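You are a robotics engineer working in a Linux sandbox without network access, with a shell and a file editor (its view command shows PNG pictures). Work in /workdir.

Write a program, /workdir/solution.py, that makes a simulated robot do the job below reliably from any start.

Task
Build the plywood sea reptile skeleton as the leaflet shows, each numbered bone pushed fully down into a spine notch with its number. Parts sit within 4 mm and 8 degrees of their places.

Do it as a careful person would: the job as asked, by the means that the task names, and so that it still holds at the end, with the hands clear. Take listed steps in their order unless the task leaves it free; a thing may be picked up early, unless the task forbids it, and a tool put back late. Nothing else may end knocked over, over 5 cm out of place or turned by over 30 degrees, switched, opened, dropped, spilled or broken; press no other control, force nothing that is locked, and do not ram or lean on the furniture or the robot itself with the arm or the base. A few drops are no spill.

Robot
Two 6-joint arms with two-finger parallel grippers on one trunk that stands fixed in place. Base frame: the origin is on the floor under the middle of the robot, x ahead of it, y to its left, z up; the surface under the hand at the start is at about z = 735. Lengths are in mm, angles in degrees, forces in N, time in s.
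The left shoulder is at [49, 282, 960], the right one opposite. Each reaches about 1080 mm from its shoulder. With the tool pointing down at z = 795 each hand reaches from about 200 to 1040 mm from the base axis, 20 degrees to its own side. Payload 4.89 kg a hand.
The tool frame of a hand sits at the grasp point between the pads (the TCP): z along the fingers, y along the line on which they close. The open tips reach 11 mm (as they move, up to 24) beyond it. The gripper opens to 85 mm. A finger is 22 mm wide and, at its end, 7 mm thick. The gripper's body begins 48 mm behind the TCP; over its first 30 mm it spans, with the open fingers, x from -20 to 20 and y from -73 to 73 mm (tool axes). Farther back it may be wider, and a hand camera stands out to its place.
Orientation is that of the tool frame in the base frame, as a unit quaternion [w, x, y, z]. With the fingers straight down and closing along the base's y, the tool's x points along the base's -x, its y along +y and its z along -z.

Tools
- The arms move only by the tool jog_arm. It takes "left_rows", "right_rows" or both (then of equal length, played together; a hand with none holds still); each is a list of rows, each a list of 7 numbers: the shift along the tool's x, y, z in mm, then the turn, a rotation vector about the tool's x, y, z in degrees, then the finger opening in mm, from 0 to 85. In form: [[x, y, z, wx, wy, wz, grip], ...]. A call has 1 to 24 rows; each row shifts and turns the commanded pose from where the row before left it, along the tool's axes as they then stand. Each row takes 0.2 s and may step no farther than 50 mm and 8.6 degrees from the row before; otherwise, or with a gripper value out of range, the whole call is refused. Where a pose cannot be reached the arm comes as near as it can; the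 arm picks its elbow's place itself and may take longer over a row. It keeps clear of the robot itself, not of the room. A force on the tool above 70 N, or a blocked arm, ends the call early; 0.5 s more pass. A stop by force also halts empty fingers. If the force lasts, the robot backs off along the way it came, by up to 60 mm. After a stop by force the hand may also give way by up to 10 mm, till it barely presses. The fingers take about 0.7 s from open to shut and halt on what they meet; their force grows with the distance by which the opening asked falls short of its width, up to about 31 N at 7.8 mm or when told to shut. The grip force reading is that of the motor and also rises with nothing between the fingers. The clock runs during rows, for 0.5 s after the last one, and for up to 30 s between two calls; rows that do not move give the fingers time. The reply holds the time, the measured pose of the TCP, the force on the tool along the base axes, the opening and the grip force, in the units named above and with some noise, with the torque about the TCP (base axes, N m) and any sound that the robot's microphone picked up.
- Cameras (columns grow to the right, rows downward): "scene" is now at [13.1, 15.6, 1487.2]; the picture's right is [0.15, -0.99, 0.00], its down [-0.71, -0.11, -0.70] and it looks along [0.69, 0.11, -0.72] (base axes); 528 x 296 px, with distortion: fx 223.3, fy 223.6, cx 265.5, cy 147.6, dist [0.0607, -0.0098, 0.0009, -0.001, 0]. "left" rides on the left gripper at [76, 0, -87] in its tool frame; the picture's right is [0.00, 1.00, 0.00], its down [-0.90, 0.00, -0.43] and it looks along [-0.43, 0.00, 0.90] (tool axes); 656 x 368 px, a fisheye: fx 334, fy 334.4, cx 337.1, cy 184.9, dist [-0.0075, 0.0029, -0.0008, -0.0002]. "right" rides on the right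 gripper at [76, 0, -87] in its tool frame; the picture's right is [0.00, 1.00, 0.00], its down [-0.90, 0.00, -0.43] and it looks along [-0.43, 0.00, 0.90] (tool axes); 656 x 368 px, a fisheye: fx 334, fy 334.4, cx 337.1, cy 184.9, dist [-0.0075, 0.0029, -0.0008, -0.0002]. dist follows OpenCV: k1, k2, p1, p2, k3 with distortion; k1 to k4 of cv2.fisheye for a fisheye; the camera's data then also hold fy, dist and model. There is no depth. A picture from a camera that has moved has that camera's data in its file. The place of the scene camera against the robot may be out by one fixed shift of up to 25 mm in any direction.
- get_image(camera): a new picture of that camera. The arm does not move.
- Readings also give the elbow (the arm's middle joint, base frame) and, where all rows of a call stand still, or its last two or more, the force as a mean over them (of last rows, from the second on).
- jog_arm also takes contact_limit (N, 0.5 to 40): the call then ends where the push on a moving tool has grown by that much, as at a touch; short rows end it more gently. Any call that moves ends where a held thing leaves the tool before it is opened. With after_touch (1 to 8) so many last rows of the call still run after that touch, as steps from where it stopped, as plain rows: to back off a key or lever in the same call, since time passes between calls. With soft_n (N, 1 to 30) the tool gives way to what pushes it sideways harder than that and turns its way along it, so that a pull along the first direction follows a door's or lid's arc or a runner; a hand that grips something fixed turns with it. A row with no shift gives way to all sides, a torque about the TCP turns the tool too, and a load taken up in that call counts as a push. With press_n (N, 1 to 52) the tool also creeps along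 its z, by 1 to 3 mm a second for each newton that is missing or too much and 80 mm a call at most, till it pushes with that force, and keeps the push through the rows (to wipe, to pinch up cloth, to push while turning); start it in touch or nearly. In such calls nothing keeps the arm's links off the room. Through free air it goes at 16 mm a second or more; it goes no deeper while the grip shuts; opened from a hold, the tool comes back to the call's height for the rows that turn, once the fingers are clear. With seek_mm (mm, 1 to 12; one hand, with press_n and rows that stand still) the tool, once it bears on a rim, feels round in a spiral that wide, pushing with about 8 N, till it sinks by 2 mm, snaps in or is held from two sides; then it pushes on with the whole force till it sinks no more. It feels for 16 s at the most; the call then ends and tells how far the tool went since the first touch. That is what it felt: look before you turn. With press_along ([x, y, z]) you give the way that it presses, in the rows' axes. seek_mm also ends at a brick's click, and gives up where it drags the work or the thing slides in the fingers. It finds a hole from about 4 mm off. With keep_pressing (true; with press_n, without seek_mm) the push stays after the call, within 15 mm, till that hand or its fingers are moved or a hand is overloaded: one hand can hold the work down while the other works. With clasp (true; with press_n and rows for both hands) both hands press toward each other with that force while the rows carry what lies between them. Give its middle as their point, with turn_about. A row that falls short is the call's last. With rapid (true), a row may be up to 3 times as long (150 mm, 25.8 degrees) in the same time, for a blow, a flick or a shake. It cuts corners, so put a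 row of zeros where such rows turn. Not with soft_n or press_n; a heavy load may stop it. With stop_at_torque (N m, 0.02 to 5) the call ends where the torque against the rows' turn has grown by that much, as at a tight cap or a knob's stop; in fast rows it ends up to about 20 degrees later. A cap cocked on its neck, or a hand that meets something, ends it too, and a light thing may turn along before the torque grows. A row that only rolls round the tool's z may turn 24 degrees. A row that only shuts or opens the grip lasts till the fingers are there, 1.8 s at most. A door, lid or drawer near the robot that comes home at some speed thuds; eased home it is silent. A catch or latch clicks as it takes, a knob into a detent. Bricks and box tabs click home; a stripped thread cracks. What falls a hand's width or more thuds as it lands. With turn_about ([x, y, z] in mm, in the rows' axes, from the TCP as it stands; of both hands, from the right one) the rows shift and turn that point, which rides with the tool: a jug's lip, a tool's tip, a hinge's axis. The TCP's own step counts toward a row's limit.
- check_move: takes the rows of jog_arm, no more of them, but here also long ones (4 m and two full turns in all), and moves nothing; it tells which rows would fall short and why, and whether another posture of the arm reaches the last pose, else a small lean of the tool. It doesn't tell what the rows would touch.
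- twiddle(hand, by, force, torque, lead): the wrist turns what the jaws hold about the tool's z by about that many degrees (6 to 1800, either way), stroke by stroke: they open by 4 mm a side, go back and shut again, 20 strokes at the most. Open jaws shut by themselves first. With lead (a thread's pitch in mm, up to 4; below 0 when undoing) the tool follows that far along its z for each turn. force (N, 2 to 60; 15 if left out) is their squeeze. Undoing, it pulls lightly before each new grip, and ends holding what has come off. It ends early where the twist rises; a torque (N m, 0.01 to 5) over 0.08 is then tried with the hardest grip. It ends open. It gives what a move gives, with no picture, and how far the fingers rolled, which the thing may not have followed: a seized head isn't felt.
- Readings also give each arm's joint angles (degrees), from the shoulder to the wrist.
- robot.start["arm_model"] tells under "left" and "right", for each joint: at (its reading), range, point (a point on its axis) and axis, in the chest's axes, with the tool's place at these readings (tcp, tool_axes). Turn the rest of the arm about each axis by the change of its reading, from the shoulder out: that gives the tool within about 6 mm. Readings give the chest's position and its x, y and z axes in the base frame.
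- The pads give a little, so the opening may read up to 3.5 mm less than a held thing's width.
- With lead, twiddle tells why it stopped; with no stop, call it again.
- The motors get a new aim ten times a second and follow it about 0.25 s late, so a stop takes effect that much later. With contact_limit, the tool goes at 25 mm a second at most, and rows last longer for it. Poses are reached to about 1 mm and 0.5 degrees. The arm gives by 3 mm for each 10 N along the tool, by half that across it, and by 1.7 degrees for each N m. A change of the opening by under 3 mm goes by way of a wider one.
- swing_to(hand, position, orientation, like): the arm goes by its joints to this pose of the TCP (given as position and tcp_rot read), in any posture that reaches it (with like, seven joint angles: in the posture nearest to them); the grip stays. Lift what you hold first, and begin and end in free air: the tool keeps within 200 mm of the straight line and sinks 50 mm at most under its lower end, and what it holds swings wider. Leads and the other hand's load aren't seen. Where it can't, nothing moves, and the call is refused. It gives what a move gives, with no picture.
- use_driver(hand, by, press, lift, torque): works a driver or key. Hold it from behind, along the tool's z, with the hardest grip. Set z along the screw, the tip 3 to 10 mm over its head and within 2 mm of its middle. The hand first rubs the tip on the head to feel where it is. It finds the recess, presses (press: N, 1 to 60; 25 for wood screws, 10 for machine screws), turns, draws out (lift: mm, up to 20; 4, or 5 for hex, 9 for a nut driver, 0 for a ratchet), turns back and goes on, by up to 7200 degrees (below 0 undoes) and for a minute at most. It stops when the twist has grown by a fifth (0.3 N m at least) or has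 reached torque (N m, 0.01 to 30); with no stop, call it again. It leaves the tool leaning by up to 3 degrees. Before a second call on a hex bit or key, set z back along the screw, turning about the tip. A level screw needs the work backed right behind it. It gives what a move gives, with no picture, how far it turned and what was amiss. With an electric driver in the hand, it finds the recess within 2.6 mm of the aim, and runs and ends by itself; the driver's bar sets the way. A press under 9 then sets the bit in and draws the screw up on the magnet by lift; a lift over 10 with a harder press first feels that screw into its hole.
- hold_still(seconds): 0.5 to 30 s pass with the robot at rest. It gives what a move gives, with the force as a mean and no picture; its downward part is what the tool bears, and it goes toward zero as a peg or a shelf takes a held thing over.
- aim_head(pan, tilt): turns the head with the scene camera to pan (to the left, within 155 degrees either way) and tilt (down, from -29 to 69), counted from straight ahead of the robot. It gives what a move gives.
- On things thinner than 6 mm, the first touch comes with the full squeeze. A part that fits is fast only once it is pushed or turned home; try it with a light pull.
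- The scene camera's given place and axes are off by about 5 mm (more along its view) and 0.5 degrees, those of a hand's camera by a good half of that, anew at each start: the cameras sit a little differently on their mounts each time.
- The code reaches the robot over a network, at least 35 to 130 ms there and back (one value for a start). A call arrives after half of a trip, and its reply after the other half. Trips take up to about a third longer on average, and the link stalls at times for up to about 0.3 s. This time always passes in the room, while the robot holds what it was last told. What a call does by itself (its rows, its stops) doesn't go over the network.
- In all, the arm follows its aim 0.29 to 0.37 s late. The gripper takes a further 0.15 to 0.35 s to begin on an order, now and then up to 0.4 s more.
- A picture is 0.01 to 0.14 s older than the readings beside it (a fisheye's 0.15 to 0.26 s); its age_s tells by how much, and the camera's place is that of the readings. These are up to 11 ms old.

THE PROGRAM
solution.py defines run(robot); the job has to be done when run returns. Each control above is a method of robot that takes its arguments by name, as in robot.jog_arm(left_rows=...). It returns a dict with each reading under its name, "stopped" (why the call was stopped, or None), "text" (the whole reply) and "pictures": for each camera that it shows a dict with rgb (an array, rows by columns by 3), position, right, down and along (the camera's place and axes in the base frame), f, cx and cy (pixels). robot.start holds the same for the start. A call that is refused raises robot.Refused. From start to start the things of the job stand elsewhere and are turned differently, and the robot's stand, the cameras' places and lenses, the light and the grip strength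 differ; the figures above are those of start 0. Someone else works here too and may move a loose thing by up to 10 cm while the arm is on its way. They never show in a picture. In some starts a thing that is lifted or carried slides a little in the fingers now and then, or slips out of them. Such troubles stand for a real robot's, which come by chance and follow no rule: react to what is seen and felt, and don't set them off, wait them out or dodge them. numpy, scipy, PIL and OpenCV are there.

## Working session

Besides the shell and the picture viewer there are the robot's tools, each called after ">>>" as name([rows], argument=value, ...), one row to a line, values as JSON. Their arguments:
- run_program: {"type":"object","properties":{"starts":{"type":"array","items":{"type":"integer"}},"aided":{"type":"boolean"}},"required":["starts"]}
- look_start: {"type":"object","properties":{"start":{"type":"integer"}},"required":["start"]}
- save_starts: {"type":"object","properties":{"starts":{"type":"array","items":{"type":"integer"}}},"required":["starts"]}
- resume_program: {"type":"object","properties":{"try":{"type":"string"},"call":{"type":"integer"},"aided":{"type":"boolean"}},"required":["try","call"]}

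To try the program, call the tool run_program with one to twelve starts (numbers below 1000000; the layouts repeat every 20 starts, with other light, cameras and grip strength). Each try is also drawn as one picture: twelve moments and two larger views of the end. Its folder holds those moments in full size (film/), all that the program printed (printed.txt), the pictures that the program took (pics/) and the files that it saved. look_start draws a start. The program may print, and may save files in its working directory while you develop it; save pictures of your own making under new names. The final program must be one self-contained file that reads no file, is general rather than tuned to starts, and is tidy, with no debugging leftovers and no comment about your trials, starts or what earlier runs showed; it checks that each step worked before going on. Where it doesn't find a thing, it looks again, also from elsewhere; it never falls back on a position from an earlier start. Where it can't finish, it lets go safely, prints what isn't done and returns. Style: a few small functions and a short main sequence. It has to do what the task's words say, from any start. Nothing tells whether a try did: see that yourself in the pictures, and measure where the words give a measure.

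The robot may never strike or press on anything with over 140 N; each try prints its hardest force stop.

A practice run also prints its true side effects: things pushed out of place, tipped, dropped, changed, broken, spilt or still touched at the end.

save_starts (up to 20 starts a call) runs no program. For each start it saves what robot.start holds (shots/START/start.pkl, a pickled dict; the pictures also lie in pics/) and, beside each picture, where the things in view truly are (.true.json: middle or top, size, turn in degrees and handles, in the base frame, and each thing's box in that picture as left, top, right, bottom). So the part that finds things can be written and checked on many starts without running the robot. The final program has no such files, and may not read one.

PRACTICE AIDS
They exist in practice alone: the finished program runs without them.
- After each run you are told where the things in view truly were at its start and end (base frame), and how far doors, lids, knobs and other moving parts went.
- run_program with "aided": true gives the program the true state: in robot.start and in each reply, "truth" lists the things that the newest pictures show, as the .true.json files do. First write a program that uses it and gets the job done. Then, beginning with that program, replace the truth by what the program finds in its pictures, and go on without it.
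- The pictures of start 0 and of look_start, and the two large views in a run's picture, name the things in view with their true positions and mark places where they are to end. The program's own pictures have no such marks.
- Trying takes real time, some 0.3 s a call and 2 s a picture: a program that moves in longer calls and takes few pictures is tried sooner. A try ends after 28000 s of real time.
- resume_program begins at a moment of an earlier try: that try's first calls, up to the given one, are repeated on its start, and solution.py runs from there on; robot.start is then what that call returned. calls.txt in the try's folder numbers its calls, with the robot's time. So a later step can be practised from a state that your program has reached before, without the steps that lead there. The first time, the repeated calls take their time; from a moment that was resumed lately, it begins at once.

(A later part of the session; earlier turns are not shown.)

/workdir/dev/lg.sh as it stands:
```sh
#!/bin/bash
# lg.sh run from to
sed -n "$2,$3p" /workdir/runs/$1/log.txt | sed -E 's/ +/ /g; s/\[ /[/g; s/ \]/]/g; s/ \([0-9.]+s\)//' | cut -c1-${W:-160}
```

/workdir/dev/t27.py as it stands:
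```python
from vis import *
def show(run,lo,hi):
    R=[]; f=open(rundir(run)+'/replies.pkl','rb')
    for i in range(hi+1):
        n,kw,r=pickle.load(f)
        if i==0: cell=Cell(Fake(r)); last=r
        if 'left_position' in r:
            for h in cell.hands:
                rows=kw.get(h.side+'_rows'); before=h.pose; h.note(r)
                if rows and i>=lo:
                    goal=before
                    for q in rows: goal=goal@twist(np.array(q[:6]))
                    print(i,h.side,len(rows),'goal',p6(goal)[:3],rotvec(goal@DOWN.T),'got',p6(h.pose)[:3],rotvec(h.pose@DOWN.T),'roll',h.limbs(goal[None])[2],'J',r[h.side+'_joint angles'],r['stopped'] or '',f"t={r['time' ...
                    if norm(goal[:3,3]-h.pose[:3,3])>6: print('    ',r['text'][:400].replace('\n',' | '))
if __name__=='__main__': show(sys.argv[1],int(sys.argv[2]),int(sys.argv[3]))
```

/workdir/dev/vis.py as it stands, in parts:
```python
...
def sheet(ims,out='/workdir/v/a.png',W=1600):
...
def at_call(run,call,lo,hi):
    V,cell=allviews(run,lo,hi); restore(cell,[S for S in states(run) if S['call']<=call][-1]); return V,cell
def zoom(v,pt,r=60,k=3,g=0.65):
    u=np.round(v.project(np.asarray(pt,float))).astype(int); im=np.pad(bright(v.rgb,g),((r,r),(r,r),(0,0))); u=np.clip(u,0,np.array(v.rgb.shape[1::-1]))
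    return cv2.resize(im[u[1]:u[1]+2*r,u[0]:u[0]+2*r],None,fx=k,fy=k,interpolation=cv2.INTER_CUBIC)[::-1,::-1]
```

View /workdir/v/a.png

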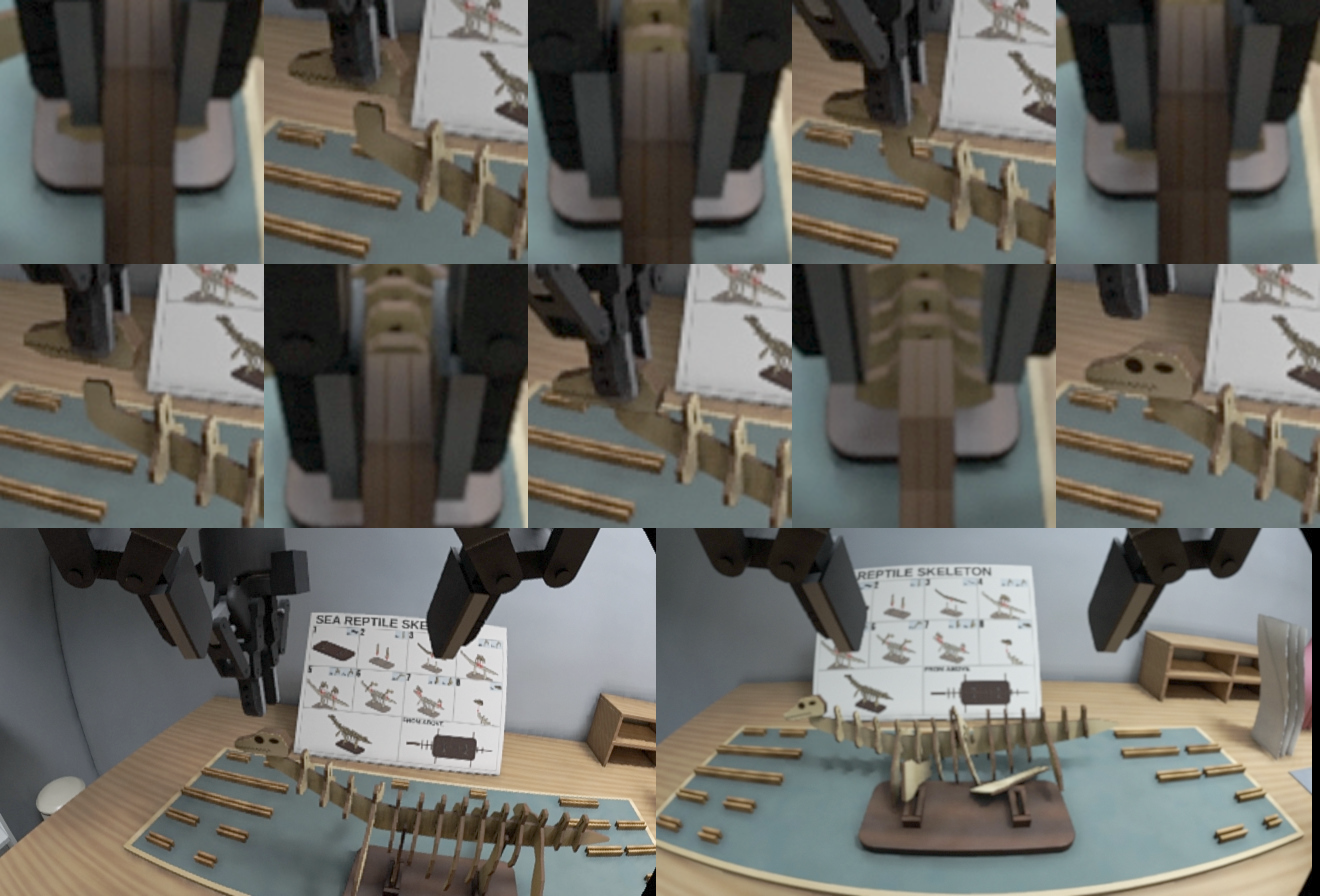

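```bash
cd /workdir; sed -i 's/h.limbs(goal\[None\])\[2\]/h.roll(goal)/' dev/t27.py; dev/lg.sh 014_start27 358 409; echo; dev/lg.sh 014_start27 102 196 | grep -v "?"
```

```text
[844 1167] PLAN flipper pair #11 try 1 at [650.34 264.9 784.43 0.09 0.02 90.8]
[844 1167] plan left grip [0. 0. 38.5 127.28 127.28 0.] span 14.0 lean 0 out [0. 0. 28.] to spine [90. 0. 27. -0. -0. -90.]
[848 1175] fit flipper pair v1 0.63 d[-0.03 -0.52 -0.5 0.34 0.15 -0.21]
[852 1180] creep True to 0.0: off [0.56 -0.65 0.28] F [-1.2, 0.4, 1.0]
[856 1184] fit flipper pair v1 0.79 d[0.05 -0.97 -0.48 -0.6 0.03 0.24] slid [0.05 -0.97 -0.48 -0.6 0.03 0.24]
[856 1184] picked width 14.4
[856 1184] put on spine at [573.52 -76.22 844.1 -0.32 -0.35 90.36]
[863 1199] fit spine v2 0.65 d[0.64 -0.22 -0.56 -0.19 0.03 -0.04] offseat [-0.05 -0.41 -0.33 -0.9 0.01 -0.21]
[863 1199] fit flipper pair v2 0.72 d[-0.1 0.95 1.07 -0.73 0.28 -0.25] slid [-0.05 -0. 0.58 -1.33 0.31 -0.01]
[865 1202] creep True to 26.0: off [-0.71 1.3 26.2] F [-0.4, -1.0, 0.5]
[868 1205] creep True to 12.0: off [0.99 0. 12.8] F [0.2, 0.7, 2.0]
[871 1206] fit spine v2 0.67 d[-2.43 -0.23 4.57 -1.63 5.07 0.06] offseat [-2.48 -0.56 4.25 -2.52 5.09 -0.19]
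[871 1206] fit flipper pair v2 0.73 d[0.16 -0.25 -0.38 0.01 0.02 0.05] slid [0.1 -0.26 0.2 -1.32 0.33 0.04]
[871 1206] lower False off [1.44 -0.08 12.31 0.11 -0.21 0.09] watchers 2
[875 1209] fit spine v2 0.66 d[0.06 0.02 3.04 0.32 3.23 0.14] offseat [0.02 -0.34 2.71 -0.58 3.24 -0.09]
[875 1209] fit flipper pair v2 0.71 d[-0.09 0.14 0.22 -0.12 -0.05 0.03] slid [0.02 -0.12 0.42 -1.44 0.28 0.07]
[877 1212] creep True to 26.0: off [-1.66 2.67 25.4] F [0.1, 0.4, 0.0]
[880 1214] creep True to 12.0: off [0.14 0.37 11.9] F [-0.3, -0.2, -0.4]
[883 1216] fit spine v2 0.66 d[0.08 0.3 0.26 0.18 0.05 -0.11] offseat [0.11 -0.04 2.96 -0.4 3.29 -0.21]
[883 1216] fit flipper pair v2 0.75 d[-0.04 -0.01 0.09 0.08 0.1 -0.09] slid [-0.02 -0.12 0.51 -1.36 0.37 -0.02]
[885 1218] creep True to 11.0: off [-0.11 0.57 11.11] F [0.2, -0.6, -0.9]
[888 1221] creep True to 0.5: off [-0.01 -0.43 0.81] F [-0.1, 0.0, 0.7]
[891 1222] fit spine v2 0.63 d[-0.15 0.09 -0.26 -0. -0.25 -0.11] offseat [-0.05 0.04 2.71 -0.41 3.04 -0.32]
[891 1222] fit flipper pair v2 0.78 d[0.03 -0.04 -0.05 0.02 -0.13 0.11] slid [0. -0.17 0.47 -1.34 0.24 0.1]
[891 1222] lower True off [-0.11 -0.21 0.71 -0.17 -0.08 0.26] watchers 2
[897 1227] fit spine v2 0.63 d[0.2 0.35 -2.41 -0.15 -2.83 -0.11] offseat [0.02 0.37 0.29 -0.57 0.21 -0.41]
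[897 1227] fit flipper pair v2 0.73 d[-0.01 -0.01 0.64 0.12 0.47 0.81] offseat [-0.01 -0.01 0.64 0.12 0.47 0.81]
[897 1227] put done
[897 1227] PLAN flipper pair #12 try 1 at [715.34 265.81 784.34 0.09 0.02 90.8]
[897 1227] plan left grip [0. 0. 38.5 127.28 127.28 0.] span 14.0 lean 0 out [0. 0. 28.] to spine [-90. 0. 22. -0. -0. -90.]
[901 1235] fit flipper pair v1 0.70 d[-0.15 -0.66 -0.42 0.08 0.1 -0.14]
[905 1239] creep True to 0.0: off [1.9 -1.11 0.58] F [0.5, 0.2, 0.2]
[909 1243] fit flipper pair v1 0.78 d[0.27 -0.76 -0.19 0.14 -0.29 0.45] slid [0.27 -0.76 -0.19 0.14 -0.29 0.45]
[909 1243] picked width 14.6
[909 1243] put on spine at [572.96 -75.53 844.17 -0.38 -0.06 90.11]
[915 1253] fit spine v2 0.65 d[0.65 -1.07 -0.43 -0.39 -0.39 0.15] offseat [0.66 -0.7 -0.14 -0.96 -0.18 -0.26]
[915 1253] fit flipper pair v2 0.78 d[0.09 0.77 0.51 -0.93 0.5 -0.41] slid [0.35 0. 0.32 -0.79 0.2 0.03]
[917 1255] creep True to 26.0: off [-0.45 -0.3 26.54] F [-0.4, -0.5, -0.2]
[920 1258] creep True to 12.0: off [0.15 0.1 11.14] F [0.0, -0.1, 0.0]
[923 1259] fit spine v2 0.63 d[1. -0.16 -0.02 -0.26 0.01 -0.04] offseat [1.66 -0.86 -0.15 -1.22 -0.17 -0.3]
[923 1259] fit flipper pair v2 0.76 d[-0.24 0.16 0.25 -0.01 -0.12 0.05] slid [0.11 0.17 0.57 -0.8 0.08 0.08]
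[925 1262] creep True to 11.0: off [0.01 0.36 11.29] F [0.3, 0.2, -0.3]
[928 1265] creep True to 0.5: off [-0.39 -0.84 -0.81] F [1.0, -0.1, 1.0]
[931 1266] fit spine v2 0.18 d[0.82 0.6 -2.08 0.36 -1.49 0.2] offseat [2.48 -0.32 -2.24 -0.86 -1.67 -0.09]
[931 1266] TROUBLE in lower : the spine is not where it was
[931 1266] SET DOWN flipper pair
[932 1268] INSPECT
[948 1289] fit plinth v5 0.68 d[-0.27 0.08 -0.01 0.02 -0.08 -0.04] offseat [-0.92 -0.12 -1.4 -0.2 -0.12 -0.32]
[948 1289] fit stand v5 0.64 d[0.24 0.17 -0.23 2.5 -0.12 0.11] offseat [0.2 0.05 0.87 2.4 -0.11 -0.69]
[948 1289] fit stand v5 0.56 d[0.09 -0.27 0.27 0.59 0.2 0.14] offseat [0.03 -0.35 1.47 0.71 0.22 -0.3]
[948 1289] fit spine v5 0.57 d[-3.21 0.54 3.24 0.45 -3.21 0.1] offseat [-1.56 -0.24 3.07 -0.78 -3.38 -0.17]
[948 1289] inspected; placed 2

[247 331] LOCATE rib 5 near [711.63 -286.34 859.77]
[280 370] cloud 36226 from 11 views about [711.63 -286.34 846.16]
[313 430] cloud 28854 from 11 views about [800.94 -313.73 846.16]
[313 430] located [812.76 -312.29 749.04 -84.89 66.4 -65.26]
[313 430] PLAN rib 5 #4 try 2 at [812.76 -312.29 749.04 -84.89 66.4 -65.26]
[313 430] plan right grip [-0.25 -19. 27.75 -69.28 69.28 69.28] span 14.5 lean 12 out [0. 0. 24.] to tray [-75. -130. 11. -69.28 69.28 -69.28]
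[317 461] fit rib 5 v1 0.78 d[-0.07 -0.46 -0.29 -0.01 -0.04 -0.03]
[321 466] creep True to 0.0: off [0.85 -0.88 -0.19] F [0.4, -0.5, 0.3]
[325 469] fit rib 5 v1 0.89 d[-0.69 -0.19 0.1 -0.62 0.36 0.6] slid [-0.69 -0.19 0.1 -0.62 0.36 0.6]
[325 469] picked width 14.7
[325 469] put on tray at [785.02 -73.23 744. 0.04 0.07 0.8]
[330 477] fit rib 5 v2 0.86 d[0.02 -0.09 0.01 0.22 -0.04 0.11] slid [-0.67 -0.27 0.11 -0.4 0.33 0.71]
[332 480] creep True to 4.0: off [0.05 0.01 3.8] F [-0.6, 0.1, -0.5]
[335 482] creep True to -1.5: off [-0.55 -0.29 -1.6] F [0.0, -0.1, 0.1]
[335 482] lower True off [0.15 1.59 -0.56 -0.02 0.24 0.04] watchers 2
[341 487] fit rib 5 v2 0.79 d[0.43 8.98 -0.41 0.56 0.57 0.12]
[341 487] put done
[341 487] PLAN rib 5 #4 try 3 at [711.44 -204.69 746.01 -68.9 68.84 -69.22]
[341 487] plan right grip [-0.25 -23.12 24.71 -90.73 90.73 52.38] span 14.5 lean 30 out [0. 0. 16.] to tray [-75. -130. 52. 0. 0. 180.]
[345 492] fit rib 5 v1 0.92 d[0.01 -0.98 0.07 -0.25 0.06 -0.09]
[349 496] creep True to 0.0: off [-0.01 -0.09 -0.02] F [0.2, 0.6, -0.8]
[353 500] fit rib 5 v1 0.87 d[-0.69 -0.27 -0.08 0.96 0.37 -0.09] slid [-0.69 -0.27 -0.08 0.96 0.37 -0.09]
[353 500] picked width 14.5
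[353 500] put on tray at [785.02 -73.23 744. 0.04 0.07 0.8]
[354 506] TROUBLE in travel : the right hand did not arrive: None
[354 506] SET DOWN rib 5
[354 506] put on tray at [785.02 -73.23 744. 0.04 0.07 0.8]
[359 514] fit rib 5 v2 0.85 d[0.01 0.24 -0.08 0.26 -0.12 0.3] slid [-0.68 -0.03 -0.15 1.22 0.25 0.21]
[361 516] creep True to 4.0: off [0.37 -0.33 4.4] F [-0.7, -0.1, 0.7]
[364 519] creep True to -1.5: off [0.27 -0.23 -0.2] F [-0.1, -0.3, 0.0]
[364 519] lower True off [0.29 0.19 0.26 -0.02 -0.05 -0.09] watchers 2
[370 523] fit rib 5 v2 0.71 d[-0.35 5.87 1.03 2.37 0.06 -1.07]
[370 523] put done
[370 523] INSPECT
[387 545] fit plinth v5 0.72 d[-0.12 0.2 -0.02 0.01 -0.01 0.07] offseat [-0.85 0.11 -1.49 -0.15 -0.03 -0.21]
[387 545] fit stand v5 0.73 d[-0.07 -0.23 -0.02 -0.17 0.03 0.23] offseat [-0.13 -0.03 0.98 -0.09 0.05 -0.82]
[387 545] fit stand v5 0.69 d[-0.15 0. 0. 0.02 0.02 -0.16] offseat [-0.31 0. 1.08 -0.05 -0.1 -0.99]
[387 545] fit spine v5 0.62 d[-0.06 0.01 -0.02 -0.25 0.01 -0.08] offseat [-0. -0.02 -0.06 -0.71 -0.08 -0.21]
[387 545] inspected; placed 4
[387 545] PLAN rib 5 #4 try 4 at [712.87 -203.89 749.12 -68.67 66.56 -70.55]
[387 545] plan right grip [-0.25 -23.12 24.71 -90.73 90.73 52.38] span 14.5 lean 28 out [0. 0. 16.] to tray [-75. -130. 52. 0. 0. 180.]
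[391 554] fit rib 5 v1 0.92 d[-0.24 0.78 -0.26 -0.63 -0.09 0.76]
[395 558] creep True to 0.0: off [-0.15 -0.15 1.25] F [-0.6, 0.4, -0.3]
[396 560] STOP stopped in row 1 (right hand): the held thing left the tool; the commanded pose is now the measured one
[398 563] TROUBLE in pick : the right hand got no grip on the rib 5
[398 563] INSPECT
[414 581] fit plinth v5 0.72 d[0.14 -0.12 0.03 0. 0.04 -0.04] offseat [-0.71 -0.01 -1.46 -0.15 0.01 -0.25]
[414 581] fit stand v5 0.74 d[0. 0.15 -0. 0.04 -0.02 -0.18] offseat [-0.13 0.12 0.98 -0.05 0.03 -1.]
[414 581] fit stand v5 0.69 d[0.12 0.01 0.08 -0.08 -0.01 0.13] offseat [-0.19 0.02 1.16 -0.13 -0.11 -0.86]
[414 581] fit spine v5 0.62 d[0.15 -0.1 -0.1 0.19 -0.03 0.1] offseat [0.14 -0.12 -0.16 -0.52 -0.11 -0.1]
[414 581] inspected; placed 4
[414 581] LOCATE rib 5 near [700.64 -203.85 747.97]
[447 619] cloud 40033 from 11 views about [700.64 -203.85 846.16]
[447 619] located [712.56 -204.6 745.7 68.81 69.57 69.93]
[447 619] PLAN rib 5 #4 try 5 at [712.56 -204.6 745.7 68.81 69.57 69.93]
[447 619] plan right grip [-0.25 23.12 24.71 90.73 90.73 -52.38] span 14.5 lean 30 out [0. 0. 16.] to tray [-75. -130. 52. 0. 0. 0.]
[451 652] fit rib 5 v1 0.92 d[-0.01 1.05 -0.05 0.18 -0.05 -0.01]
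[455 656] creep True to 0.0: off [0.22 -0.09 0.31] F [0.2, -1.0, 0.1]
[459 660] fit rib 5 v1 0.87 d[-0.23 0.56 -0. -1.08 0.34 -0.07] slid [-0.23 0.56 -0. -1.08 0.34 -0.07]
[459 660] picked width 14.2
[459 660] put on tray at [785.02 -73.23 744. 0.04 0.07 0.8]
[462 667] fit rib 5 v1 0.77 d[0.03 -1.51 -0.2 2.05 -0.26 -0.57] slid [-0.2 -0.95 -0.17 0.97 0.07 -0.64]
[464 669] creep True to 4.0: off [0.08 0.53 3.82] F [0.1, 0.3, -0.5]
[467 672] creep True to -1.5: off [0.18 -0.37 -0.08] F [-2.2, 0.7, 2.2]
[467 672] lower True off [0.07 -0.49 0.03 -0.27 0.2 -0.04] watchers 1
[472 677] fit rib 5 v1 0.26 d[-0.37 -2.42 4.9 -1.93 0.35 0.02]
[472 677] put done
[472 677] LOCATE rib 5 near [711.89 -204.29 783.99]
[506 717] cloud 40409 from 11 views about [711.89 -204.29 846.16]
[506 717] located [712.27 -262.37 745.74 89.76 0.81 0.94]
[506 717] PLAN rib 5 #5 try 1 at [665.46 -459.97 795.86 0.09 0.02 90.8]
```

```bash
cd /workdir/dev
cat > t31.py <<'E'
from vis import *
ims=[]
V,cell=at_call('014_start9',867,838,867); p=cell.parts[17]
for k in sorted(V)[::3]: ims.append(zoom(V[k],p.middle,80,2))
V,cell=at_call('014_start3',1645,1617,1652); p=cell.parts[1]; print(sorted(V))
for k in sorted(V)[1::3]: ims.append(zoom(V[k],p.middle,80,2))
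V,cell=at_call('014_start27',804,770,810); p=cell.parts[10]; print(sorted(V))
for k in sorted(V)[::3]: ims.append(zoom(V[k],p.middle,80,2))
sheet(ims,W=1280)
E
../py t31.py; ../dev/lg.sh 014_start3 625 662 | grep -v "?"
```

```text
[1618, 1621, 1624, 1627, 1630, 1633, 1636, 1639, 1642, 1645, 1649]
[771, 774, 777, 780, 783, 786, 789, 792, 795, 798, 801, 804, 808]
[1645 2483] PLAN stand #1 try 2 at [524.35 29.07 770.69 -95.17 52.79 -82.14]
[1645 2483] plan left grip [-0.25 -18.32 87.48 -90.73 90.73 52.38] span 22.5 lean 44 out [35.56 29.2 13.66] to tray [-75. 65. 0. 0. 0. 180.]
[1649 2512] fit stand v1 0.77 d[-0.34 0.3 0.61 0.19 0.09 -0.22]
[1651 2515] creep False to 0.0: off [10.58 9.13 15.01] F [-0.3, 0.4, 0.8]
[1652 2516] TROUBLE in pick : the left hand got no grip on the stand
[1652 2516] INSPECT
[1668 2538] fit plinth v5 0.71 d[-0.13 0.01 0.08 0. -0.12 0.04] offseat [0.05 0.27 -1.11 0.18 -0.03 0.15]
[1668 2538] inspected; placed 1
[1668 2538] LOCATE stand near [576. 33.4 765.34]
[1700 2578] cloud 81854 from 10 views about [576. 33.4 796.22]
[1700 2578] located [524.45 29.16 770.77 48.51 87.49 50.08]
[1700 2578] PLAN stand #1 try 3 at [524.45 29.16 770.77 48.51 87.49 50.08]
[1700 2578] plan left grip [-0.25 18.32 87.48 90.73 90.73 -52.38] span 22.5 lean 44 out [35.55 29.22 13.65] to tray [-75. 65. 0. 0. 0. 0.]
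[1704 2614] fit stand v1 0.76 d[0.39 -0.23 0.46 -0.21 0.01 -0.14]
[1706 2617] creep False to 0.0: off [11.37 8.7 15.14] F [-0.3, 0.7, 0.1]
[1707 2618] TROUBLE in pick : the left hand got no grip on the stand
[1707 2618] INSPECT
[1723 2637] fit plinth v5 0.70 d[-0.01 -0.07 -0.25 0.01 0.04 0.] offseat [0.04 0.19 -1.35 0.19 0. 0.15]
[1723 2637] inspected; placed 1
[1723 2637] LOCATE stand near [575.96 33.56 765.48]
[1755 2679] cloud 81788 from 10 views about [575.96 33.56 796.22]
[1755 2679] located [524.39 29.14 770.82 -95.24 52.74 -82.31]
[1755 2679] PLAN stand #1 try 4 at [524.39 29.14 770.82 -95.24 52.74 -82.31]
[1755 2679] plan left grip [-0.25 -18.32 87.48 -90.73 90.73 52.38] span 22.5 lean 44 out [35.53 29.25 13.65] to tray [-75. 65. 0. 0. 0. 180.]
[1759 2715] fit stand v1 0.78 d[-0.31 -0.13 0.8 0.24 0.09 -0.21]
[1761 2718] creep False to 0.0: off [10.12 8.81 13.51] F [-0.9, 0.3, 1.1]
```

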